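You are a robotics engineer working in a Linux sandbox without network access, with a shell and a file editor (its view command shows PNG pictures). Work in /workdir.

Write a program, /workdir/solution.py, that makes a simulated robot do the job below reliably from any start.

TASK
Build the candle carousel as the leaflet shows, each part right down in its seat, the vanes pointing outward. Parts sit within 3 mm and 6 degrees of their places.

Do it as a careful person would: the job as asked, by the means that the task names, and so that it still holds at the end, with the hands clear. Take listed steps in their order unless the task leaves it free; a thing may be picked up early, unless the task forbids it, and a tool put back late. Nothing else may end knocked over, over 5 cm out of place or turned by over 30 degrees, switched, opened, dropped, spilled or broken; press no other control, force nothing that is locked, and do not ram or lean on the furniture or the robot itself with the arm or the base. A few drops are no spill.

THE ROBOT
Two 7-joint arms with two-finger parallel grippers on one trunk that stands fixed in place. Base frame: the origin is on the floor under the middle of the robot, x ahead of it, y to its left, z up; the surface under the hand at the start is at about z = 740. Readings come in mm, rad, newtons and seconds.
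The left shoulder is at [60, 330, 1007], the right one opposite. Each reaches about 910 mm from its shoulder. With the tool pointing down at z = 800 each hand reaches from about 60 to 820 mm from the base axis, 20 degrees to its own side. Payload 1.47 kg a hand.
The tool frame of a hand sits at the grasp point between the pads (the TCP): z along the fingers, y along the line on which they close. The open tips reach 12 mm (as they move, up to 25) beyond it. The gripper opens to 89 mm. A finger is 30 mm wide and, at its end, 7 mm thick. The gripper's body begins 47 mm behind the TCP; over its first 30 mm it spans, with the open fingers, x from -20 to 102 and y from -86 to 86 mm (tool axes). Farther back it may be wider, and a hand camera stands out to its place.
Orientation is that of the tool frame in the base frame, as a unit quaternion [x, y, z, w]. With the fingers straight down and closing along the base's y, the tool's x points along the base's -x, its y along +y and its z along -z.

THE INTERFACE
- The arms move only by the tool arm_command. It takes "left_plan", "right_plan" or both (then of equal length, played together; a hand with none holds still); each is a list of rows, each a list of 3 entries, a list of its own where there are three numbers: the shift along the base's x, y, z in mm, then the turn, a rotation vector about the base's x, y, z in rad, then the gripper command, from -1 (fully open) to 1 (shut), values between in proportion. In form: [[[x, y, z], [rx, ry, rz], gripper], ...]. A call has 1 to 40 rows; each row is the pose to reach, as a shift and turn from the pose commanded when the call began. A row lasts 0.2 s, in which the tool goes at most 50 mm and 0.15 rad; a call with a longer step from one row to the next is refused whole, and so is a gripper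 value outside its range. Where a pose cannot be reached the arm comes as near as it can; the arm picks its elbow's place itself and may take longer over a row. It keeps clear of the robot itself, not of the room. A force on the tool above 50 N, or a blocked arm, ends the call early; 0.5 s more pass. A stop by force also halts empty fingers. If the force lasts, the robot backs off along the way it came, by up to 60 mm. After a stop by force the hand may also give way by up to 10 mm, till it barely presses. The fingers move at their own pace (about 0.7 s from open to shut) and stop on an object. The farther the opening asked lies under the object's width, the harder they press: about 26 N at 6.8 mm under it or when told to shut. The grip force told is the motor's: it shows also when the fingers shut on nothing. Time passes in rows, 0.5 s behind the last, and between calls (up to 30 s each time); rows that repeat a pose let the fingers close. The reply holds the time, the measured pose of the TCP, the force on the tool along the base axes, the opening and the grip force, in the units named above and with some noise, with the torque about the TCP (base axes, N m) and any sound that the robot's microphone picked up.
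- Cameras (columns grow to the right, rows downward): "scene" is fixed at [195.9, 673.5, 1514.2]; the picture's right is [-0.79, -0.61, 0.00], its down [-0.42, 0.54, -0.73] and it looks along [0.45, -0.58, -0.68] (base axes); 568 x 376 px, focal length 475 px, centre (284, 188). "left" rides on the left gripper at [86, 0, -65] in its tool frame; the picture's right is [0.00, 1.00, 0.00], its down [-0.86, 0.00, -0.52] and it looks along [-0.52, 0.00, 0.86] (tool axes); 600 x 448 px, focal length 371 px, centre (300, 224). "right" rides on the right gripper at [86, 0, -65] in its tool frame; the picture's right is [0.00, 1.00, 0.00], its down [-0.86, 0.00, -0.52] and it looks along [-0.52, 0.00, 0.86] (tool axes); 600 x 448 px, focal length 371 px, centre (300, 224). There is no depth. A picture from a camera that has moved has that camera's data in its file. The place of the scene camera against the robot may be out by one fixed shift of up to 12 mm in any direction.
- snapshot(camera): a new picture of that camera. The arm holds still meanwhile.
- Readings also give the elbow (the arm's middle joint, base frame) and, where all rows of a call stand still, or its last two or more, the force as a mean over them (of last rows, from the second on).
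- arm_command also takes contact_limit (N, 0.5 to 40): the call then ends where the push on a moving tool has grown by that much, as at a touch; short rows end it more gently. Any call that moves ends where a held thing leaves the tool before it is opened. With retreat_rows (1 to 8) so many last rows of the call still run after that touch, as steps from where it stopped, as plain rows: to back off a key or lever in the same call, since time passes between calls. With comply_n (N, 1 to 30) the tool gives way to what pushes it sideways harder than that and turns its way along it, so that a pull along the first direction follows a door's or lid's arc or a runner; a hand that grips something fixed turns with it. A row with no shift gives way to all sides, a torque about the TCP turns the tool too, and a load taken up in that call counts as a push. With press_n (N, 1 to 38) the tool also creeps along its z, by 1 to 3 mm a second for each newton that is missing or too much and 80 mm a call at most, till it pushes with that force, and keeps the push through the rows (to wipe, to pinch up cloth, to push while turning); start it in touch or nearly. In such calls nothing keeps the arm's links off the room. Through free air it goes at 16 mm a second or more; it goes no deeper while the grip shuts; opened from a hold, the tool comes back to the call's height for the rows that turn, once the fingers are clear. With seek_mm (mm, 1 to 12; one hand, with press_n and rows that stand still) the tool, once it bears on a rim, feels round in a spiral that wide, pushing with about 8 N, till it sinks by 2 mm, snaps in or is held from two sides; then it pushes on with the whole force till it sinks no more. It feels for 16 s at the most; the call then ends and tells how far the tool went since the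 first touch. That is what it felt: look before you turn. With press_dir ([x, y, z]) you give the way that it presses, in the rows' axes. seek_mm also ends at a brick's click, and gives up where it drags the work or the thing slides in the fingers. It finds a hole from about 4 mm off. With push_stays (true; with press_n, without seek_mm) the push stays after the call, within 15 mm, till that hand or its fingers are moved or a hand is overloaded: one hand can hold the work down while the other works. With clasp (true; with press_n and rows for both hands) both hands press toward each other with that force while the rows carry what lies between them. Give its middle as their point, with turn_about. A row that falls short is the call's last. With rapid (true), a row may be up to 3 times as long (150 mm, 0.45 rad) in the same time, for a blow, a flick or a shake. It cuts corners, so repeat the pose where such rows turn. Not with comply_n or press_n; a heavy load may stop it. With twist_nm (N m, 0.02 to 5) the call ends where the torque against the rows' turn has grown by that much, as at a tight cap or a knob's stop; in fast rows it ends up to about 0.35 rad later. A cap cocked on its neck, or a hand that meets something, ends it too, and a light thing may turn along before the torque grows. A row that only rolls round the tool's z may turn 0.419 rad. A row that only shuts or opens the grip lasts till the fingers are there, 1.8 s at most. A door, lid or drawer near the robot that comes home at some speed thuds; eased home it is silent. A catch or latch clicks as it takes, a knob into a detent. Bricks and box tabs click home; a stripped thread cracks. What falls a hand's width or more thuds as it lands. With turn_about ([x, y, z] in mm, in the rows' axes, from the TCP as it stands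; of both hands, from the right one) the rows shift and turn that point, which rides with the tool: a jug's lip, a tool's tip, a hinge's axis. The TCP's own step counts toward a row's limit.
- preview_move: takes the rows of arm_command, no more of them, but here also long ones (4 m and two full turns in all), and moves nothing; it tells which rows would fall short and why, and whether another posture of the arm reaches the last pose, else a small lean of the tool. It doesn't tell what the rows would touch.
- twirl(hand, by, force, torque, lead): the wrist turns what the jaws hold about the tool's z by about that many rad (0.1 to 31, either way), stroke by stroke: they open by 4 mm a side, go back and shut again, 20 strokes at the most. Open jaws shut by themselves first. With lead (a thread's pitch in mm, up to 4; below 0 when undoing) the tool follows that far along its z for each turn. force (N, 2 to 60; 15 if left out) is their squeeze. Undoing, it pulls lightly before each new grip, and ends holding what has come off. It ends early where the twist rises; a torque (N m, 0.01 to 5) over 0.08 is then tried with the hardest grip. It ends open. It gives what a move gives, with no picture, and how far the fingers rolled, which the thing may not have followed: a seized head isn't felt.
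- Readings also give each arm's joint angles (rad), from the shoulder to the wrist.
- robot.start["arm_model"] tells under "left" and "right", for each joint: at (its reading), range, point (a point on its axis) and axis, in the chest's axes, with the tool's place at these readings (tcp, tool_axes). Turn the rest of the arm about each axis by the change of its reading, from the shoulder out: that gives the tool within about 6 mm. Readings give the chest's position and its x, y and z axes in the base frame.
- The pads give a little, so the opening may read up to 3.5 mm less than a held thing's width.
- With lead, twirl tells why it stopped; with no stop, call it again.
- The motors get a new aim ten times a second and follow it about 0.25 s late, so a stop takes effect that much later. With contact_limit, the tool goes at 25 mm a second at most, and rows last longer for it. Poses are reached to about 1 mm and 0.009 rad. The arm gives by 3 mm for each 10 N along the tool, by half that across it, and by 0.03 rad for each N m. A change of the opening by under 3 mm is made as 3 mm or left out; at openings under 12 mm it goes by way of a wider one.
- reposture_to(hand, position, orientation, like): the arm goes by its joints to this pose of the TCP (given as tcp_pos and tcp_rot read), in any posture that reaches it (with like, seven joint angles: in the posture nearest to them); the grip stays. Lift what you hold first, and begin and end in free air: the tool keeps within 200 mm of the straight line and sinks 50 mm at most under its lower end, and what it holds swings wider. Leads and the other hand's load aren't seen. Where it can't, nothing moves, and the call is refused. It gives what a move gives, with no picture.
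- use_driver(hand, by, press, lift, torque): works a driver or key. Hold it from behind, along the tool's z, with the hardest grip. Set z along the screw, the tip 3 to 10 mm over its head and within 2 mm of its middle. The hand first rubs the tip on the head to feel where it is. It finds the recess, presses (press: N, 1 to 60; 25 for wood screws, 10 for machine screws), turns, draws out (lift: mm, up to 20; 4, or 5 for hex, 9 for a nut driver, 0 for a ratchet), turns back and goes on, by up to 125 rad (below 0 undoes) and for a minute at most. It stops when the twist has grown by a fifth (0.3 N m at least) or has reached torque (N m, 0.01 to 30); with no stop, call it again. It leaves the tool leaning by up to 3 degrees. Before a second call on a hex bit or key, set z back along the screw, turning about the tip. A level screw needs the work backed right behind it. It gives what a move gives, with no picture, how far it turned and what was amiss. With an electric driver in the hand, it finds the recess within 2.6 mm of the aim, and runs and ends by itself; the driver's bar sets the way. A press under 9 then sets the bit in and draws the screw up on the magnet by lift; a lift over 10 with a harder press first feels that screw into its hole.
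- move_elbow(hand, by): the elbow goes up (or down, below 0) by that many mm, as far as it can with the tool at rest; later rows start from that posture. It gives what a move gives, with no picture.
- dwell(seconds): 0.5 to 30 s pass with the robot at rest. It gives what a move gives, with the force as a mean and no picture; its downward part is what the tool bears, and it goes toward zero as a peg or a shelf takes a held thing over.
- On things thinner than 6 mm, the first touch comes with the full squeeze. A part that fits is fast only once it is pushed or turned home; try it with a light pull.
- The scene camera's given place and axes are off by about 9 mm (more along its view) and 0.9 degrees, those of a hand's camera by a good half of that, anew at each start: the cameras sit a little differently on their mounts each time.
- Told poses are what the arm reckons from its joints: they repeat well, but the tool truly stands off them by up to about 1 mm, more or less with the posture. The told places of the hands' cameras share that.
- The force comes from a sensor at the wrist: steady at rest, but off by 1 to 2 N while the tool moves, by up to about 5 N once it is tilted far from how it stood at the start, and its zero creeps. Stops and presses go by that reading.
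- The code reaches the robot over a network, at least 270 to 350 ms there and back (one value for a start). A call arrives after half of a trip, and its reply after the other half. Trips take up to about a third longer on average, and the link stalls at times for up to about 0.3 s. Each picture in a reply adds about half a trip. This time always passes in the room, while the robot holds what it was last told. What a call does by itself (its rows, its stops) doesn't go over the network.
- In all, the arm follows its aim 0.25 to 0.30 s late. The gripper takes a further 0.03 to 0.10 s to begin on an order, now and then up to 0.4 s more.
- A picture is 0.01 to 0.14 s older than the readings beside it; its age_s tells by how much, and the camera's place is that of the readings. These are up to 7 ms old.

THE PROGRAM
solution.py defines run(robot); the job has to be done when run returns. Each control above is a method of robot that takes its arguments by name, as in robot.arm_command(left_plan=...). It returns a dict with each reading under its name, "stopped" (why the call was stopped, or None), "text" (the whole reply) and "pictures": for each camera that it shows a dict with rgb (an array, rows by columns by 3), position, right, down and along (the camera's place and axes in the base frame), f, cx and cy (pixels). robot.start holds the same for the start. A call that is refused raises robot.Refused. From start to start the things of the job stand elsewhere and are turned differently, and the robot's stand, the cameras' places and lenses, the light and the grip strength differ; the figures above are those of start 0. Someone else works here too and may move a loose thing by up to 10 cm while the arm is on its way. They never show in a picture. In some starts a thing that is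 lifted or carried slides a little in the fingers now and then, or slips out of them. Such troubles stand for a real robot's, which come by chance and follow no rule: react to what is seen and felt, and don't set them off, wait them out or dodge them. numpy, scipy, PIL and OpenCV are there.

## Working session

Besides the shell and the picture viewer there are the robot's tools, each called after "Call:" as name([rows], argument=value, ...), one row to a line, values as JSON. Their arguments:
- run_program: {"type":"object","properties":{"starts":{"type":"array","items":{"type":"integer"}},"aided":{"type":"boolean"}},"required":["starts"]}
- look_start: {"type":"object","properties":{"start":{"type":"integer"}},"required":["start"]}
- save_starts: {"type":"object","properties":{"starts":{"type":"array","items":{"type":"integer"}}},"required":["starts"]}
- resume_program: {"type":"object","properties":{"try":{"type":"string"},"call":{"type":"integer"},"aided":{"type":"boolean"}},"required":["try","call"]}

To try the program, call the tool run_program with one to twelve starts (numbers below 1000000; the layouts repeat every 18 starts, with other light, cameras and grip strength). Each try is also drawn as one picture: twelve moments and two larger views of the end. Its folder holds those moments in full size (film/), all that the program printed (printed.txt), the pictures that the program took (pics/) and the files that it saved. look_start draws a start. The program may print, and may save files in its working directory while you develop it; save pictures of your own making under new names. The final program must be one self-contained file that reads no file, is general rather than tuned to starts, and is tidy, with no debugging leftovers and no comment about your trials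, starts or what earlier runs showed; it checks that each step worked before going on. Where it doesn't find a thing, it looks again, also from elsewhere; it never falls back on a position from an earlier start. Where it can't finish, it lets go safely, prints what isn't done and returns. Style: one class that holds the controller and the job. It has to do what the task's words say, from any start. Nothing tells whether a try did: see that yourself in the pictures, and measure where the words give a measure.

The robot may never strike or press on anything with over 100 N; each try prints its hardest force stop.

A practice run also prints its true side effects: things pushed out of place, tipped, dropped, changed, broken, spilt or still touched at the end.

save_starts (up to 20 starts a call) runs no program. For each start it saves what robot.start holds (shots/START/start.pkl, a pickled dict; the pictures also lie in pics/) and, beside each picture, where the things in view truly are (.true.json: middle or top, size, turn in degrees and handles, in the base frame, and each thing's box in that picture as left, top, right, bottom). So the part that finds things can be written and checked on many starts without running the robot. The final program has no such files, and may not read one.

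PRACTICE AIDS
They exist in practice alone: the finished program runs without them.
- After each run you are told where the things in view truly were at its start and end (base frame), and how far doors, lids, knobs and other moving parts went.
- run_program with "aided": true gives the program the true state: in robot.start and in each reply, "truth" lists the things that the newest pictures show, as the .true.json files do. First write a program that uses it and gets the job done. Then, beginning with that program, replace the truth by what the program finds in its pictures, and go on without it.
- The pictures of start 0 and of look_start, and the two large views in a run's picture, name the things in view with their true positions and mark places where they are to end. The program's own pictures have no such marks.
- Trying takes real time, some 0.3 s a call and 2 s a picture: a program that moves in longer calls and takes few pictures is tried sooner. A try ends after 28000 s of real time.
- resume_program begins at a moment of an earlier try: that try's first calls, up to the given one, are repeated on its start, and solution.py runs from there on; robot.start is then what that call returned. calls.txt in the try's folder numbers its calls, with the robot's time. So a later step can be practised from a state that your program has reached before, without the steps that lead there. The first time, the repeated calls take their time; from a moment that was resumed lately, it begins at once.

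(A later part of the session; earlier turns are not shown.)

```bash
cd /workdir; cat src/f_job.py
```

```text
# ---------------------------------------------------------------- the job

class CarouselBuilder:
    """Moves the arms, keeps track of the things on the table and builds the carousel."""

    def __init__(self, robot):
        self.robot, self.readings = robot, robot.start
        chest = frame(np.transpose(robot.start["chest axes"]), robot.start["chest position"])
        self.hands = [self.make_hand(name, chest) for name in SIDE]
        self.things, self.table, self.base, self.last_seen = [], None, None, None
        self.floor, self.surveyed, self.drawn_in, self.failures = TALLEST, False, False, Counter()
        self.troubles = (RuntimeError, ValueError, robot.Refused)
        self.seats = [SimpleNamespace(kind=kind, on=on, rims=rims, pose=pose, part=None)
                      for kind, on, rims, poses in STEPS for pose in poses]

    def make_hand(self, name, chest):
        hand = thing("hand", None, pieces=[])
        hand.name, hand.side, hand.arm = name, SIDE[name], read_arm(self.robot.start["arm_model"][name], chest)
        hand.camera, hand.white = thing("camera", MOUNT, hand, []), None
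        hand.grip, hand.parked, hand.way_out, hand.load, hand.plan = -1.0, False, None, None, None
        self.read(hand)
        hand.aim = hand.pose
        return hand

    def note(self, *words):
        pass

    # ------------------------------------------------------------ moving

    def read(self, hand):
        position, orientation, angles, hand.opening = (
            self.readings[f"{hand.name}_{key}"] for key in ("tcp_pos", "tcp_rot", "joint angles", "opening"))
        hand.pose, hand.angles = frame(Rotation.from_quat(orientation).as_matrix(), position), np.array(angles)

    def check_load(self, hand):
        if hand.load and hand.opening < min(hand.plan.grasp.width, GRIPS[hand.load.kind].width) - 4.5:
            item, hand.load = hand.load, None
            self.lose(item)
            raise RuntimeError(f"the {item.kind} slipped out of the fingers")

    def follow(self, hand, poses, **options):
        """Takes the tool through the poses, one a row. Returns whether it was stopped on the way."""
        batch = 40 if options else 20
        for first in range(0, len(poses), batch):
            rows = np.array(poses[first:first + batch])
            plan = [[step[:3].tolist(), step[3:].tolist(), hand.grip] for step in gap(hand.aim, rows)]
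            self.readings = self.robot.arm_command(**{hand.name + "_plan": plan}, **options)
            self.read(hand)
            lag, stopped = gap(rows[-1], hand.pose), self.readings["stopped"]
            astray = stopped or norm(lag[:3]) > 9 or norm(lag[3:]) > 0.03
            hand.aim = hand.pose if astray else between(rows[-1], hand.pose, 0.25)
            if astray and "as was asked" not in str(stopped):
                self.note("astray", hand.name, lag, stopped or self.readings["text"][-250:])
            self.check_load(hand)
            if astray:
                return True
        return False

    def line(self, hand, goal, step=30.0, **options):
        way = gap(hand.aim, goal)
        count = int(max(norm(way[:3]) / step, norm(way[3:]) / 0.1)) + 1
        return self.follow(hand, [between(hand.aim, goal, (k + 1) / count) for k in range(count)], **options)

    def set_grip(self, hand, opening):
        hand.grip = float(np.clip(1 - opening / 44.5, -1, 1))
        self.follow(hand, [hand.aim])

    def back_out(self, hand):
        """Leaves a tight spot the way that was planned for it."""
        goal, hand.way_out = hand.way_out, None
        if goal is not None:
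            self.line(hand, goal, 10)

    def obstacles(self, *ignored):
        ignored += tuple(hand.load for hand in self.hands)
        return clouds([item for item in self.things if not any(item is other for other in ignored)])

    def clearance(self, hand, angles, boxes, points):
        """The room that the arm, the gripper and its load have in each posture."""
        poses = forward(hand.arm, angles)[0]
        result = np.minimum(room(poses, boxes, points, self.floor), link_room(hand.arm, angles, points))
        if hand.load:
            result = np.minimum(result, room(poses @ hand.load.pose, part_boxes(hand.load.kind), points, self.floor))
        return result

    def detours(self, hand, angles):
        """Ways out of a posture, with their lengths: none, up and drawn in, or out from under the vanes and up."""
        pose = forward(hand.arm, angles[None])[0][0]
        inward = hand.arm.points[0, :2] - pose[:2, 3]
        away = pose[:2, 3] - self.base.pose[:2, 3] if self.base else inward
        lifts = ((50, 0), (110, 20), (110, 90), (180, 60), (200, 150), (280, 220))
        moves = [shift(*inward / norm(inward) * pull, up) for up, pull in lifts]
        moves += [shift(*away / (norm(away) + 1) * 80, up) for up in (0, 240)]
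        corners, reached = inverse(hand.arm, hand.side, np.array(moves) @ pose, np.tile(angles, (len(moves), 1)))
        lifted = [(sum(lift), [angles, corner]) for lift, corner, ok in zip(lifts, corners, reached) if ok]
        return [(0, [angles])] + lifted + ([(600, [angles, *corners[-2:]])] if reached[-2:].all() else [])

    def routes(self, hand, goal):
        """Paths in joint angles from here to a goal, the shortest first."""
        pairs = product(self.detours(hand, hand.angles), self.detours(hand, goal))
        for (_, out), (_, back) in sorted(pairs, key=lambda pair: pair[0][0] + pair[1][0]):
            corners = out + back[::-1]
            yield np.vstack([np.linspace(a, b, int(abs(b - a).max() / 0.004) + 2) for a, b in pairwise(corners)])

    def route(self, hand, angles, opening):
        """Tool poses along the shortest path to a posture that keeps clear of all known things."""
        boxes, points = hand_boxes(max(hand.opening, opening), min(hand.opening, opening)), self.obstacles()
        at_ends = self.clearance(hand, np.array([hand.angles, angles]), boxes, points)
        most, best = -9, None
        for path in self.routes(hand, angles):
            poses = forward(hand.arm, path)[0]
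            checks = spaced(poses, 14, 0.1)
            away = norm(poses[checks, None, :3, 3] - poses[[0, -1], :3, 3], axis=2)
            needed = np.minimum((at_ends - 1 + away / 8).min(1), 15)
            spare = (self.clearance(hand, path[checks], boxes, points) - needed).min()
            if spare > most:
                most, best = spare, poses
            if spare >= 0:
                break
        if best is None:
            raise RuntimeError("there is no clear way for the arm")
        return list(best[spaced(best, 42, 0.125)])

    def go(self, hand, goal, angles=None, opening=None):
        """Goes to a pose through free air, and changes to the planned posture if the arm ends in another."""
        if angles is None:
            angles = inverse(hand.arm, hand.side, goal[None])[0][0]
        poses = self.route(hand, angles, opening or hand.opening)[:-1] + [goal]
        if opening:
            hand.grip = float(np.clip(1 - opening / 44.5, -1, 1))
        hand.parked = False
        if self.follow(hand, poses):
            if self.readings["stopped"]:
                raise RuntimeError("the arm was stopped on its way")
            self.follow(hand, self.route(hand, angles, hand.opening)[:-1] + [goal])
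        elbows = forward(hand.arm, np.array([hand.angles, angles]))[2][:, 3]
        miss = norm(gap(goal, hand.pose)[:3])
        if miss < 60 and (miss > 3 or norm(elbows[0] - elbows[1]) > 60 or abs(hand.angles - angles).max() > 0.9):
            self.note("reposture", hand.name, miss, norm(elbows[0] - elbows[1]), hand.angles - angles)
            with suppress(self.robot.Refused):
                self.readings = self.robot.reposture_to(
                    hand=hand.name, position=goal[:3, 3].tolist(), like=angles.tolist(),
                    orientation=Rotation.from_matrix(goal[:3, :3]).as_quat().tolist())
                self.read(hand)
                hand.aim = between(goal, hand.pose, 0.5)
                self.check_load(hand)
        if norm(gap(goal, hand.pose)[:3]) > 8:
            raise RuntimeError("the arm fell short of its goal")

    def park(self, hand):
        if not hand.parked:
            self.go(hand, shift(340, 460 * hand.side, 1090) @ turn("z", 100 * hand.side) @ DOWN)
            hand.parked = True

    def travel(self, hand, goal, angles=None, opening=None):
        """Goes to a pose with the other arm out of the way."""
        for other in self.hands:
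            if other is not hand:
                self.park(other)
        self.go(hand, goal, angles, opening)

    def assess(self, hand, ways, boxes, points):
        """Costs of ways (rows of tool poses), infinite if out of reach or blocked, and their first postures."""
        wrists = (ways @ shift(z=-247))[..., :3, 3]
        shoulders = np.array([other.arm.points[0, :2] for other in self.hands])
        usable = ((hand.side * ways[..., 1, 3] > -240) & (wrists[..., 0] > 175) & (wrists[..., 2] > TABLE + 70)
                  & (norm(wrists[..., None, :2] - shoulders, axis=-1).min(-1) > 195)).all(1)
        angles = np.zeros(ways.shape[:2] + (7,))
        if usable.any():
            solved, reached = inverse(hand.arm, hand.side, ways[usable].reshape(-1, 4, 4))
            angles[usable] = solved.reshape(-1, ways.shape[1], 7)
            usable[usable] = reached.reshape(-1, ways.shape[1]).all(1)
        usable &= np.ptp(angles, axis=1).max(1) < 1.0
        costs = np.where(usable, awkwardness(angles).max(1), np.inf)
        for k in np.flatnonzero(usable):
            over_floor = room(ways[k], boxes, points[:0], self.floor).min() > 0
            free = room(ways[k], boxes, points).min() if over_floor else -np.inf
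            free = min(free, link_room(hand.arm, angles[k], points).min()) if free > -SQUEEZE else free
            costs[k] += max(8 - free, 0) ** 2 / 16 + RISKY * (free < 0) if free > -SQUEEZE else np.inf
        return costs, angles[:, 0]

    # ------------------------------------------------------------ looking

    def snap(self, hand):
        picture = self.robot.snapshot(camera=hand.name)["pictures"][hand.name]
        rgb = picture["rgb"].astype(np.float32)
        if hand.white is None:
            hand.white = np.median(rgb[(rgb.min(2) > 70) & (np.ptp(rgb, axis=2) < 0.17 * rgb.max(2))], 0)
        axes = Rotation.from_matrix(np.c_[picture["right"], picture["down"], picture["along"]]).as_matrix()
        return SimpleNamespace(hand=hand, tool=frame(axes @ MOUNT[:3, :3].T, hand.pose[:3, 3]), layers={},
                               image=cv2.GaussianBlur(rgb, (0, 0), 0.6) * (TABLE_GREY / hand.white),
                               fingers=thing("fingers", np.eye(4), hand, fingers(hand.opening)))

    def view_from(self, hand, poses, opening=None):
        """Takes a picture from the best of some tool poses. Returns a list, which is empty if none of them will do."""
        points = self.obstacles()
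        costs, angles = self.assess(hand, poses[:, None], hand_boxes(max(hand.opening, opening or 0) + 20, 0), points)
        if hand.load:
            costs[room(poses @ hand.load.pose, part_boxes(hand.load.kind), points, self.floor) < 15] = np.inf
        best = np.argmin(costs + 0.5 * norm(angles - hand.angles, axis=1))
        if np.isinf(costs[best]):
            return []
        self.travel(hand, poses[best], angles[best], opening)
        return [self.snap(hand)]

    def look_at(self, hand, point, distance, spins, opening=None, pitches=(-15, 0, 20, 40)):
        back = shift(*-distance * np.array([-0.42, 0, 0.91]) - MOUNT[:3, 3])
        poses = [shift(*point) @ turn("z", spin) @ DOWN @ turn("y", pitch) @ back
                 for spin, pitch in product(spins, pitches)]
        return self.view_from(hand, np.array(poses), opening)

    def look_around(self, hand, point, distance, openings=(None,) * 3, **options):
        """Pictures of a point from three sides."""
        bearing = np.degrees(np.arctan2(*(point - hand.arm.points[0])[1::-1]))
        return [view for spin, opening in zip((260, 150, 50), openings) for view in self.look_at(
            hand, point, distance, bearing + hand.side * spin + np.array([-25, 0, 25]), opening, **options)]

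    def sweep(self, hand, stations):
        views = []
        for x, y, yaw, pitch in stations:
            pose = shift(x, y * hand.side, 1065) @ turn("z", yaw * hand.side) @ DOWN @ turn("y", pitch)
            views += self.view_from(hand, np.array([pose, shift(-30) @ pose]), 89)
        return views

    def survey(self):
        """Looks the table over, measures how the cameras sit on the hands and finds all things."""
        views, self.things = [], []
        for stations in STATIONS:
            for hand in self.hands:
                own = self.sweep(hand, stations)
                fit(own, [freedom(hand.camera, 8, 1)], ["fingers"], [], (40, 20, 8))
                views += own
            self.table = table_top(views)
            found = guesses(views, "base", shift(), 90, {}, self.table)
            if found:
                break
        else:
            raise RuntimeError("the base wasn't found")
        self.base = thing("base", found[0][1])
        for hand in self.hands[::-1]:
            views += self.look_around(hand, self.base.pose[:3, 3] + (0, 0, 22), 320, (12, 34, 18))
        self.calibrate(views, (14, 8, 4))
        self.things = discover(views, {"base": 1}, [], self.table)
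        if not self.things:
            raise RuntimeError("the base wasn't found")
        self.base = self.things[0]
        self.complete(views)
        self.calibrate(views, (4, 2, 2))
        self.complete(views)
        if self.missing(PARTS | FIXTURES):
            self.complete(views + [view for hand in self.hands for view in self.sweep(hand, STATIONS[1])])
        self.floor, self.surveyed = TABLE, True

    def calibrate(self, views, widths):
        free = [freedom(hand.camera, 8, 1) for hand in self.hands] + [freedom(self.base, (10, 10, 0), (0, 0, 5))]
        traces = fit(views, free, ["fingers", self.base], self.things, widths)
        self.note("calibration", support(traces, self.base), [gap(MOUNT, hand.camera.pose) for hand in self.hands])

    def missing(self, counts):
        lacking = {kind: count - sum(item.kind == kind for item in self.things) for kind, count in counts.items()}
        return {kind: count for kind, count in lacking.items() if count > 0}

    def complete(self, views):
        for counts in (PARTS, FIXTURES):
            self.things += discover(views, self.missing(counts), self.things, self.table)
        self.note("missing", self.missing(PARTS | FIXTURES))

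    def lose(self, item):
        self.things = [other for other in self.things if other is not item]
        self.last_seen = np.r_[centre(item)[:2], TABLE + 10]

    def search(self):
        """Looks for the parts whose places aren't known: first where one was last seen, then all over the table."""
< truncated lines 276-551 >
...tem.parent = pose, parent
        self.set_grip(hand, max(hand.opening, hand.plan.grasp.width) + play)
        hand.way_out = hand.aim @ shift(z=-RETREAT)

    def set_down(self, hand, target, tumbling=False):
        """Leaves the held part at a pose. One that then tumbles has to be looked for."""
        item, goal = hand.load, target @ inv(hand.load.pose)
        self.travel(hand, shift(z=LIFT) @ goal)
        hand.way_out = hand.aim
        if not self.line(hand, shift(z=12) @ goal, 5, contact_limit=3):
            self.line(hand, shift(z=-2) @ goal, 1.5, contact_limit=2.5)
        self.release(hand, target, play=16 if tumbling else 6)
        if tumbling:
            self.lose(item)
        self.back_out(hand)

    def over(self, hand, seat, height, aside=shift()):
        """The tool pose that holds the part so high over its seat."""
        return self.seat_pose(seat) @ aside @ shift(z=height) @ hand.plan.spin @ inv(hand.load.pose)

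    def offset(self, hand, seat):
        """Where the held part is, seen from its seat."""
        return (inv(self.seat_pose(seat)) @ located(hand.load))[:3, 3]

    def hover(self, hand, seat):
        """Brings the held part over its seat and measures both. Returns the picture."""
        for _ in range(3):
            costs, angles = self.assess_seat(hand, seat, inv(hand.load.pose))
            if np.isinf(costs.min()):
                costs, angles = self.assess_seat(hand, seat, hand.plan.held)
            k = np.argmin(costs + 0.12 * norm(angles - hand.angles, axis=1))
            if np.isinf(costs[k]):
                raise RuntimeError(f"the {seat.kind}'s seat can't be reached")
            hand.plan.spin = turn("z", GRIPS[seat.kind].spins[k])
            self.travel(hand, self.over(hand, seat, hover_height(seat)), angles[k])
            if seat.kind == "spindle":
                self.show_load(hand)
                self.travel(hand, self.over(hand, seat, hover_height(seat)), angles[k])
            views = [self.snap(hand)]
            slid = self.measure_load(hand, views, keep=seat.kind == "spindle")
            if not self.measure_assembly(views, (14, 7, 3, 2)):
                self.find_base_again(hand)
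            elif not (slid and seat.kind == "spindle"):
                return views
        raise RuntimeError(f"the {seat.kind} and its seat can't be measured")

    def enter(self, hand, seat, rim):
        """Feels for the hole at one of a seat's rims. Returns the offset at which the part went in, if it did."""
        sight = (inv(self.seat_pose(seat)) @ located(hand.camera))[:3, 3] - self.offset(hand, seat)
        along = sight[:2] / norm(sight[:2])
        lean = 0 if rim == seat.rims[0] else 1 / (seat.rims[0] - rim)
        for k, (ahead, across) in enumerate(FEELING):
            x, y = ahead * along + across * along[::-1] * (-1, 1)
            aside = screw(np.array([x, y, rim, lean * y, -lean * x, 0])) @ shift(z=-rim)
            self.line(hand, self.over(hand, seat, rim + 3, aside), 2, **({} if k else {"contact_limit": 4}))
            above = self.offset(hand, seat)
            self.line(hand, self.over(hand, seat, rim - 6, aside), 1, contact_limit=6)
            height = self.offset(hand, seat)[2] - rim
            self.note("try", seat.kind, (ahead, across), above - (x, y, rim + 3), self.offset(hand, seat) - (x, y, rim))
            if height < -4:
                return aside
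            if height > 0.8:
                # The part hangs lower than it seemed, which means farther along the line of sight.
                hand.load.pose = hand.load.pose @ shift(*-hand.plan.spin[:3, :3].T @ sight * height / sight[2])
            self.line(hand, shift(z=3 - min(height, 0)) @ hand.aim, 3)
        return None

    def insert(self, hand, seat, views):
        """Lowers the held part through the rims of its seat. Returns whether it has gone down to the bottom."""
        spindle, aside = seat.kind == "spindle", shift()
        hand.way_out = hand.aim
        for rim in seat.rims:
            first = rim == seat.rims[0]
            self.line(hand, self.over(hand, seat, rim + (6 if first else 30), aside), 5, contact_limit=6)
            views = views[:1] + [self.snap(hand)]
            if self.measure_load(hand, views[1:], keep=spindle) and spindle and first:
                return False
            if not self.measure_assembly(views[1:] + views[:1]):
                return False
            aside = self.enter(hand, seat, rim)
            if aside is None:
                return False
        for limit in (3, 7, 14):
            self.line(hand, self.over(hand, seat, -4, aside), 1.2, contact_limit=limit)
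            self.note("DOWN", seat.kind, self.offset(hand, seat))
            if self.offset(hand, seat)[2] < 1.5:
                break
        found = self.measure_assembly([self.snap(hand)])
        offset = self.offset(hand, seat)
        return found and norm(offset[:2]) < 5 and offset[2] < min(seat.rims[-1] - 3, 8)

    def place(self, hand, seat):
        """Puts the held part into a seat and checks that it sits right down in it."""
        for _ in range(3):
            if self.insert(hand, seat, self.hover(hand, seat)):
                break
            self.note("AGAIN", seat.kind)
            self.back_out(hand)
            self.show_load(hand)
        else:
            raise RuntimeError(f"the {seat.kind} doesn't go into its seat")
        seat.part = hand.load
        self.release(hand, seat.pose @ hand.plan.spin, self.carrier(seat))
        views = [self.snap(hand)]
        self.back_out(hand)
        views.append(self.snap(hand))
        self.measure_assembly(views)
        self.check_seat(seat, views)

    def check_seat(self, seat, views, tolerance=3.3):
        """Counts a part as loose again if the pictures show it standing proud of its seat, or as lost if it's gone."""
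        share, length, measured = self.measure_seated(seat, views)
        gone = share < 0.2
        proud = share > 0.5 and measured[2, 3] - seat.pose[2, 3] > tolerance + 1.5 * (seat.kind == "vane")
        if length > 40 and (gone or proud):
            item, seat.part = seat.part, None
            item.pose, item.parent = located(item.parent) @ measured, None
            if gone:
                self.lose(item)
            raise RuntimeError(f"a {seat.kind} isn't right down in its seat")

    def check_seats(self, views):
        """Checks the seated parts that nothing holds down, as far as the pictures show them."""
        if views and self.measure_assembly(views):
            for seat in self.seats[::-1]:
                if seat.part and seat.kind in ("vane", "candle", "tree"):
                    self.check_seat(seat, views, 6.5)

    def draw_base_in(self, towards):
        """Slides the base a little nearer to a shoulder, by an empty candle cup. Returns whether there was room."""
        built = self.assembly()
        others = self.obstacles(*built)
        others = others[others[:, 2] < TABLE + 50, :2] - self.base.pose[:2, 3]
        moves = sorted(np.vstack([circle(44, 24), circle(30, 24)]),
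                       key=lambda move: norm(self.base.pose[:2, 3] + move - towards))
        moves = [move for move in moves if move[0] < -20 and norm(others - move, axis=1).min() > 121]
        if not moves or not self.empty_cups():
            return False
        cup = max(self.empty_cups(), key=lambda pose: pose[:2, 3] @ moves[0])
        goals = np.array([cup @ shift(z=-33) @ turn("z", spin) @ other.pose
                          for other in square_grasps("candle")[:7] for spin in ROUND])
        plan = self.plan_drag(goals, moves[0], grasp(0, None, 23, 7, ROUND), *built)
        if not plan:
            return False
        hand, goal, angles, move = plan
        self.note("DRAG", hand.name, 0, moves[0])
        held = inv(self.base.pose) @ goal
        self.travel(hand, goal @ shift(z=-HOVER), angles, 30)
        if not self.measure_assembly([self.snap(hand)], (14, 7, 3, 2)):
            self.find_base_again(hand)
            return True
        hand.way_out = hand.aim
        if self.line(hand, self.base.pose @ held, 5, contact_limit=4):
            raise RuntimeError("the fingers met something beside the cup")
        self.set_grip(hand, 0)
        before, self.drawn_in = hand.pose[:2, 3], True
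        self.line(hand, shift(*move) @ hand.aim, 3, contact_limit=15)
        self.base.pose = shift(*hand.pose[:2, 3] - before) @ self.base.pose
        self.set_grip(hand, 30)
        hand.way_out = hand.aim @ shift(z=-HOVER)
        self.back_out(hand)
        if not self.measure_assembly([self.snap(hand)], (24, 12, 6, 3, 2)):
            self.find_base_again(hand)
        return True

    def plan_push(self, item):
        """The hand, its start behind a part, the posture over that and the move that get the part into the open."""
        points, own = self.obstacles(item), clouds([item])
        low, heart = own[:, 2].min(), own[:, :2].mean(0)
        near = KDTree(points[(points[:, 2] > low + 3) & (points[:, 2] < own[:, 2].max() + 20), :2])

        def cost(move):
            gaps = near.query(own[:, :2] + np.outer(np.linspace(0.2, 1, 5), move)[:, None])[0]
            return (150 * (gaps < 2).mean(1).max() - min(gaps[-1].min(), 35) + norm(move) / 10
                    + (norm(heart + move - (450, 0)) / 100) ** 3)
        moves = [move for move in np.vstack([circle(45, 24), circle(90, 24)])
                 if on_table(self.table, own[:, :2] + move, 30).all()]
        stances = np.array([turn("z", spin) @ DOWN @ turn("y", pitch) @ shift(13 * np.sign(pitch), 0, -tip(0))
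                            for spin in (0, 90, 180, 270) for pitch in (0, 20, -20, 40)])
        for move, aside in product(sorted(moves, key=cost)[:32], (0, 12, -12)):
            way = move / norm(move)
            start = heart + way * (((own[:, :2] - heart) @ way).min() - 20)
            behind = shift(*start, low + 2.5) @ turn("z", np.degrees(np.arctan2(way[1], way[0]))) @ shift(y=aside)
            if plan := self.plan_drag(behind @ stances, move + 10 * way, grasp(0, None, 0, 0, ROUND), item):
                return plan
        self.lose(item)
        raise RuntimeError(f"no {item.kind} can be reached and put in")

    def push_clear(self, item):
        """Pushes a part that lies too near other things, or too far away, into the open with shut fingers."""
        hand, goal, angles, move = self.plan_push(item)
        self.note("SLIDE", item.kind, hand.name, move, centre(item))
        self.travel(hand, goal @ shift(z=-HOVER), angles, 20)
        self.refit(item, [self.snap(hand)], (14, 7, 3, 2))
        self.set_grip(hand, 0)
        hand.way_out = hand.aim
        if not self.line(hand, goal, 4, contact_limit=3):
            self.line(hand, shift(*move) @ goal, 2, contact_limit=6)
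            self.line(hand, between(hand.aim, goal, 0.08), 4)
            hand.way_out = hand.aim @ shift(z=-HOVER)
        self.lose(item)
        self.back_out(hand)

    # ------------------------------------------------------------ building

    def put_in(self, kind):
        """Gets one more part of this kind into its seat, or at least prepares the way for that."""
        if not self.loose(kind) or self.last_seen is not None:
            self.search()
        items = sorted(self.loose(kind), key=lambda item: centre(item)[0] - 20 * centre(item)[2])
        if not items:
            raise RuntimeError(f"a {kind} can't be found")
        seats = [seat for seat in self.seats if seat.kind == kind and not seat.part]
        if kind != "vane":
            seats = [max(seats, key=lambda seat: self.seat_pose(seat)[0, 3])]
        plan = self.plan_seating(items, seats)
        shoulder = self.hands[int(centre(items[0])[1] < 0)].arm.points[0, :2]
        far = not self.drawn_in and self.base.pose[0, 3] > 580
        if kind == "candle" and plan.cost > 6 and far and self.draw_base_in(shoulder):
            return
        for item in items if plan.cost > (DEAR if kind == "candle" else RISKY) else []:
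            relay = self.plan_relay(item, seats)
            if relay.cost < plan.cost:
                self.note("RELAY", kind, relay.hand.name, round(relay.cost, 1), relay.target[:3, 3])
                self.carry_out(relay, lambda: self.set_down(relay.hand, relay.target, relay.tumbling))
                return
        if plan.cost < np.inf:
            self.note("PLAN", kind, plan.hand.name, round(plan.cost, 1), "pitch", round(np.degrees(np.arcsin(0.9999 * plan.held[2, 0]))))
            self.carry_out(plan, lambda: self.place(plan.hand, plan.seat))
        elif not (self.may_go_straight(items[0]) and self.base.pose[0, 3] > 560 and self.draw_base_in(shoulder)):
            self.push_clear(items[0])

    def carry_out(self, plan, put):
        """Picks a part and puts it somewhere. A hand and grasp that fail count as dearer from then on."""
        key = plan.item.kind, plan.hand.name, round(plan.grasp.cost)
        self.failures[key] += 1
        self.pick(plan)
        put()
        self.failures.clear()

    def let_go(self):
        """Leaves tight spots and puts what a hand holds back where it came from."""
        for hand in self.hands:
            self.back_out(hand)
            if hand.load:
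                self.set_down(hand, hand.plan.origin)

    def inspect(self):
        """Looks at the finished carousel from several sides."""
        point, openings = self.base.pose[:3, 3] + (0, 0, 100), (89,) * 3
        self.check_seats([view for hand in self.hands[::-1]
                          for view in self.look_around(hand, point, 340, openings, pitches=(-30, -15, 0))])

    def build(self):
        """Works through the leaflet's steps, and has another go where something goes wrong."""
        attempts = Counter()
        while True:
            empty = [seat.kind for seat in self.seats if not seat.part]
            attempts[len(empty)] += 1
            if attempts[len(empty)] > ATTEMPTS:
                return
            try:
                self.let_go()
                if not self.surveyed:
                    self.survey()
                elif empty:
                    self.put_in(empty[0])
                else:
                    self.inspect()
                    return
            except self.troubles as trouble:
                self.note("TROUBLE", trouble)
                print("Setback:", trouble)

    def run(self):
        """Does the job, leaves the hands empty and clear, and tells what isn't done."""
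        for step in (self.build, self.let_go, *(partial(self.park, hand) for hand in self.hands)):
            try:
                step()
            except self.troubles as trouble:
                self.note("TROUBLE", trouble)
                print("Stopped:", trouble)
        undone = [seat.kind for seat in self.seats if not seat.part]
        print("Not in their seats: " + ", ".join(undone) if undone else "The carousel is built.")


def run(robot):
    CarouselBuilder(robot).run()
```

```bash
cd /workdir; sed -n 274,556p src/f_job.py
```

```text
    def search(self):
        """Looks for the parts whose places aren't known: first where one was last seen, then all over the table."""
        spot, self.last_seen = self.last_seen, None
        views = [] if spot is None else self.look_around(self.hands[int(spot[1] < 0)], spot, 340, (89,) * 3)
        self.check_seats(views)
        for stations in ([], *STATIONS):
            views += [view for hand in self.hands for view in self.sweep(hand, stations)]
            if views:
                self.things += discover(views, self.missing(PARTS), self.things, self.table, fallen=True)
            self.note("SEARCH", self.missing(PARTS), self.things[-1].kind, gap(np.eye(4), located(self.things[-1])))
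            if not self.missing(PARTS):
                break

    def loose(self, kind):
        return [item for item in self.things if item.kind == kind and item.parent is None]

    def assembly(self):
        return [item for item in self.things if lineage(item)[-1] is self.base]

    def measure_assembly(self, views, widths=(8, 4, 2)):
        """Fits the base and what is built on it to the pictures. Returns whether it was found there."""
        self.base.pose = shift(z=TABLE - self.base.pose[2, 3]) @ self.base.pose
        built, free = self.assembly(), [freedom(self.base, (2, 2, 0.4), (0, 0, 1))]
        for seat in self.seats:
            if seat.part and seat.kind in PLAY:
                seat.part.pose = frame(upright(seat.part.pose)[:3, :3], seat.pose[:3, 3])
                free.append(freedom(seat.part, *PLAY[seat.kind]))
        traces = fit(views, free, built, self.things, widths)
        shares = np.array([support(traces, item) for item in built])
        self.note("assembly", shares[:, 0] @ shares[:, 1] / max(shares[:, 1].sum(), 1), int(shares[:, 1].sum()),
                  *[gap(f.pivot @ f.rest, f.item.pose) for f in free if f.item.kind in ("base", "hub")])
        return shares[:, 0] @ shares[:, 1] >= 0.35 * shares[:, 1].sum()

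    def find_base_again(self, hand):
        """Looks for the base from high up after it has been moved."""
        self.note("BASE LOST")
        self.back_out(hand)
        lowest = clouds([hand.load] if hand.load else [])[:, 2].min(initial=hand.pose[2, 3] - 25)
        self.line(hand, shift(z=max(TALLEST + 10 - lowest, 0)) @ hand.aim, 15)
        self.floor = TALLEST
        try:
            views = self.look_around(hand, self.base.pose[:3, 3] + (0, 0, 22), 450)
        finally:
            self.floor = TABLE
        built = self.assembly()
        others = [item for item in self.things if item.parent is None and item is not self.base]
        for item in discover(views, {"base": 1}, others, self.table) if views else []:
            self.base.pose = upright(item.pose) @ turn("z", 180 * (item.pose[:3, 0] @ built[0].pose[:3, 0] < 0))
        if not views or not self.measure_assembly(views, (14, 7, 3, 2)):
            raise RuntimeError("the base wasn't found again")

    def measure_load(self, hand, views, keep=False, plain=False):
        """Fits the held part to the pictures, both as it was held and as if it had slid. Returns whether it has."""
        item = hand.load
        start, axis, fits = item.pose, item.pose[:3, 2], []
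        pivot = shift(z=tip(hand.opening) - 10) @ turn("y", np.degrees(np.arctan2(-axis[0], -axis[2])))
        spin = 3 if item.kind in ("turntable", "hub") else 0.3
        for shifts, wide in (((0.4, 0.3, 0.05), plain), ((2, 0.3, 2), True)):
            item.pose = start
            free = freedom(item, shifts, (0.3, 2.5 if wide else 1, spin), pivot)
            share, length = support(fit(views, [free], [item], self.things, (16,) * wide + (8, 4, 2)), item)
            fits.append((share, length, item.pose))
        self.note("load", item.kind, *[x for share, length, pose in fits for x in (share, length, gap(inv(pivot) @ start, inv(pivot) @ pose))])
        slid = fits[1][0] * min(fits[1][1], fits[0][1]) > (fits[0][0] + 0.1) * fits[0][1]
        share, length, pose = fits[int(slid)]
        item.pose = start if keep else pose
        if plain and item.kind == "spindle":
            align_tip(views[-1], item, pivot)
            self.note("tip", gap(pose, item.pose))
        if share < 0.3 and length > 30:
            raise RuntimeError(f"the {item.kind} lies askew in the fingers")
        return slid

    def show_load(self, hand):
        """Measures the held part against the bare table, where its far end shows clearly."""
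        end = (inv(hand.camera.pose) @ hand.load.pose)[:3, 3]
        pixels = project(end) + np.vstack([circle(12, 6), circle(30, 12)])
        others, poses = [item for item in self.things if item is not hand.load], []
        for x, y, z in product(range(-180, 181, 45), range(-225, 226, 45), (0, 60)):
            view = SimpleNamespace(hand=hand, tool=shift(x, y, z) @ hand.aim)
            eye, aim = apply(located(hand.camera, view), np.array([0 * end, end]))
            behind = eye + (aim - eye) * (eye[2] - TABLE) / max(eye[2] - aim[2], 1)
            if on_table(self.table, behind, 30) and not first_hits(view, others, pixels)[2].any():
                poses.append(view.tool)
        for view in self.view_from(hand, np.array(poses)) if poses else []:
            self.measure_load(hand, [view], plain=True)

    def measure_seated(self, seat, views):
        """How well a part shows in its seat, in how many points, and the pose in which it fits the pictures best."""
        item = seat.part
        start = item.pose
        free = freedom(item, (0.4, 0.4, 3), (3, 3, 2) if seat.kind in ("vane", "hub") else (1, 1, 1))
        share, length = support(fit(views, [free], [item], self.things, (10, 5, 2)), item)
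        measured, item.pose = item.pose, start
        self.note("SEATED", seat.kind, share, length, gap(start, measured))
        return share, length, measured

    # ------------------------------------------------------------ planning

    def carrier(self, seat):
        return next(item for item in self.assembly() if item.kind == seat.on)

    def seat_pose(self, seat):
        return located(self.carrier(seat)) @ seat.pose

    def empty_cups(self):
        return [self.seat_pose(seat) for seat in self.seats if seat.kind == "candle" and not seat.part]

    def assess_visits(self, hand, goals, option, *ignored):
        """Costs of going to each goal along the fingers, to take or leave a part, and of lifting from there."""
        ways = np.stack([goals @ shift(z=-back) for back in (HOVER, 50, 25, 0)] + [shift(z=LIFT) @ goals], 1)
        return self.assess(hand, ways, hand_boxes(option.width + option.play, option.width), self.obstacles(*ignored))

    def assess_seat(self, hand, seat, held, *ignored):
        """Costs of putting a part into a seat in each of its spins, with the tool at this pose in the part's frame."""
        grip = GRIPS[seat.kind]
        goals = np.array([self.seat_pose(seat) @ turn("z", spin) @ held for spin in grip.spins])
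        ways = np.stack([shift(z=hover_height(seat) * share) @ goals for share in (1, 0.6, 0.3, 0)]
                        + [goals @ shift(z=-back) for back in (30, RETREAT)], 1)
        points, mouth = self.obstacles(*ignored), (self.seat_pose(seat) @ shift(z=seat.rims[0] + 20))[:3, 3]
        costs, angles = self.assess(hand, ways, hand_boxes(grip.width + 6, grip.width), points)
        points = points[points[:, 2] > mouth[2] - 8]
        for k in np.flatnonzero(costs < np.inf):
            costs[k] += 4 * (distance(points, (ways[k, 2] @ MOUNT)[:3, 3], mouth) < 6)
        return costs, angles

    def cheapest(self, item, options, onward):
        """The cheapest hand and grasp for a part, given a function that tells the costs of where it may go then."""
        best = SimpleNamespace(cost=np.inf)
        for option, hand in product(options, self.hands):
            failures = self.failures[item.kind, hand.name, round(option.cost)]
            cost = option.cost + (hand.side * centre(item)[1] < 0) + failures ** 2
            if cost < best.cost - 0.3 and norm(centre(item)[:2] - hand.arm.points[0, :2]) < 900:
                poses = np.array([turn("z", spin) @ option.pose for spin in option.spins])
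                picks, starts = self.assess_visits(hand, item.pose @ poses, option, item)
                if cost + picks.min() < best.cost:
                    places, ends = onward(hand, option)
                    totals = cost + picks[:, None] + places + 0.12 * (
                        norm(starts[:, None] - ends, axis=2) + norm(starts - hand.angles, axis=1)[:, None])
                    k, end = np.unravel_index(totals.argmin(), totals.shape)
                    if totals[k, end] < best.cost:
                        best = SimpleNamespace(cost=totals[k, end], hand=hand, item=item, grasp=option, held=poses[k],
                                               angles=starts[k], end=end, origin=item.pose)
        return best

    def plan_seating(self, items, seats):
        """A plan to put one of the parts into one of the seats: the first cheap one, or else the cheapest."""
        best = SimpleNamespace(cost=np.inf)
        for seat, item in product(seats, items):
            options = [option for option in grasps(item) if option.fit_for_seat]
            plan = self.cheapest(item, options, lambda hand, option: self.assess_seat(hand, seat, option.pose, item))
            plan.seat = seat
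            best = min(best, plan, key=lambda other: other.cost)
            if best.cost < DEAR:
                break
        return best

    def may_go_straight(self, item):
        """Whether a part can be taken in a grasp that would do for a seat within reach."""
        options = [option for option in grasps(item) if option.fit_for_seat]
        return self.cheapest(item, options, lambda hand, option: (np.zeros(1), hand.angles[None])).cost < np.inf

    def free_places(self, item, rest, height=0.0):
        """Poses of a part in this rest on the table, with room round it; first those that both hands reach."""
        points, own = self.obstacles(item)[::5, :2], apply(rest, cloud(item.kind))
        level = shift(*-apply(rest, middle(item.kind)[None])[0, :2], TABLE + height - own[:, 2].min()) @ rest
        spots = [np.array(spot, float) for spot in product(range(400, 701, 30), range(-540, 541, 30))]
        spots = np.array([spot for spot in spots if on_table(self.table, spot, 75)])
        radius = np.ptp(cloud(item.kind), axis=0).max() / 2
        clear = np.array([min(norm(points - spot, axis=1).min() - radius, 50) for spot in spots])
        chosen = []
        for k in np.argsort(norm(spots - (480, 0), axis=1) + 150 * (abs(spots[:, 1]) > 230) - 6 * clear):
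            if clear[k] > 10 and len(chosen) < 5 and all(norm(spots[k] - spot) > 90 for spot in chosen):
                chosen.append(spots[k])
        return [np.array([shift(*spot) @ turn("z", yaw) @ level for yaw in range(0, 360, 45)]) for spot in chosen]

    def relay_places(self, item):
        """Where a part may be put to take it anew: rows of poses that differ in their heading."""
        as_it_lies = self.free_places(item, item.pose) if item.pose[2, 2] < 0.9 or item.kind not in RODS else []
        if overturned(item) and item.kind == "beam":
            # Let go at a slant, the beam tips onto its broad side.
            return self.free_places(item, turn("x", 45), 14)
        if overturned(item):
            # Let go flat, or with its blade's tip on the table, a vane settles the usual way up.
            usual = RESTS["vane"][-1][0]
            turned = [poses[2:7] for poses in as_it_lies]
            return self.free_places(item, usual, 5) + self.free_places(item, turn("y", 65) @ usual, 2) + turned
        if item.kind == "tree":
            # A tree stands safely on an empty candle cup, with its peg inside.
            headings = np.array([shift(z=2) @ turn("z", yaw) for yaw in ROUND])
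            return [cup @ headings for cup in self.empty_cups()] + as_it_lies
        return (self.free_places(item, shift()) if item.kind == "candle" else []) + as_it_lies

    def cost_from(self, pose, item, seat):
        """What it would cost to seat a part if it were at another pose."""
        actual, item.pose = item.pose, pose
        try:
            return self.plan_seating([item], [seat]).cost
        finally:
            item.pose = actual

    def plan_relay(self, item, seats):
        """A plan to move a part that can't go straight into a seat to a place from which it can."""
        options, tumbling, best = grasps(item), overturned(item), SimpleNamespace(cost=np.inf)
        for targets in self.relay_places(item):
            alike = item.kind in RODS and targets[0, 2, 2] > 0.9
            distinct = targets[:1] if alike else targets
            onward = [0] if tumbling else [self.cost_from(pose, item, seats[0]) for pose in distinct]

            def put_down(hand, option):
                costs, angles = self.assess_visits(hand, targets @ option.pose, option, item)
                return costs + onward, angles
            if min(onward) < 16 and (plan := self.cheapest(item, options, put_down)).cost < best.cost:
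                plan.target, plan.tumbling, best = targets[plan.end] @ plan.grasp.pose @ inv(plan.held), tumbling, plan
            if best.cost < 1.5 * DEAR:
                break
        return best

    def plan_drag(self, goals, move, option, *dragged):
        """The best hand, goal and posture over it to shift things from there by a move, and that move."""
        least, best = np.inf, None
        for hand in self.hands:
            costs, angles = self.assess_visits(hand, goals, option)
            for share in (1, 0.66, 0.33):
                if (usable := costs < np.inf).any():
                    moved = shift(*share * move) @ goals[usable]
                    costs[usable] += self.assess_visits(hand, moved, option, *dragged)[0] / 3
            if costs.min() < least:
                least, best = costs.min(), (hand, goals[costs.argmin()], angles[costs.argmin()], move)
        return best

    # ------------------------------------------------------------ handling

    def refit(self, item, views, widths):
        """Fits a loose part to the pictures. Returns whether the last of them shows it."""
        lying = item.kind == "vane" or item.pose[2, 2] < 0.95
        lean = 2.5 if lying else 0.7 * (item.kind == "spindle")
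        free = freedom(item, (4, 4, 0.3 * lying), (lean, lean, 5))
        fit(views, [free], [item], self.things, widths)
        fitted = item.pose
        share, length = support(fit(views[-1:], [freedom(item, 0.7, 0.7)], [item], self.things, (5, 2)), item)
        self.note("refit", item.kind, round(share, 2), length, gap(free.pivot @ free.rest, fitted), gap(fitted, item.pose)[:3])
        item.pose = fitted
        if share < 0.3 and length > 15:
            self.lose(item)
            raise RuntimeError(f"the {item.kind} has been moved")

    def pick(self, plan):
        hand, item, option = plan.hand, plan.item, plan.grasp
        hand.plan = plan
        self.travel(hand, item.pose @ plan.held @ shift(z=-HOVER), plan.angles, option.width + option.play)
        views = [self.snap(hand)]
        self.refit(item, views, (14, 7, 3, 2))
        hand.way_out = hand.aim
        for back, step in ((22, 12), (0, 4)):
            if self.line(hand, item.pose @ plan.held @ shift(z=-back), step, contact_limit=4):
                raise RuntimeError(f"the fingers met something beside the {item.kind}")
            views.append(self.snap(hand))
            self.refit(item, views, (7, 3, 2))
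        standing = inv(hand.pose) @ item.pose
        self.set_grip(hand, 0)
        self.note("gripped", item.kind, hand.opening, gap(inv(plan.held), standing))
        thinnest, thickest = min(option.width, GRIPS[item.kind].width), option.width + (2 if option.fit_for_seat else 6)
        if not thinnest - 3.5 < hand.opening < thickest:
            self.set_grip(hand, option.width + option.play)
            self.lose(item)
            raise RuntimeError(f"the grip on the {item.kind} isn't right")
        # The pads centre the part and turn it flat to them; within their plane it stays as it stood.
        pads = shift(z=tip(option.width) - 8)
        offset = gap(np.eye(4), inv(pads) @ standing @ plan.held @ pads) * (1, 0, 1, 0, 1, 0)
        plan.origin = item.pose
        item.pose, item.parent, hand.load = pads @ screw(offset) @ inv(plan.held @ pads), hand, item
        hand.way_out = shift(z=LIFT) @ hand.aim
        self.back_out(hand)

    def release(self, hand, pose, parent=None, play=6):
        item, hand.load = hand.load, None
        item.pose, item.parent = pose, parent
        self.set_grip(hand, max(hand.opening, hand.plan.grasp.width) + play)
        hand.way_out = hand.aim @ shift(z=-RETREAT)

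    def set_down(self, hand, target, tumbling=False):
        """Leaves the held part at a pose. One that then tumbles has to be looked for."""
```

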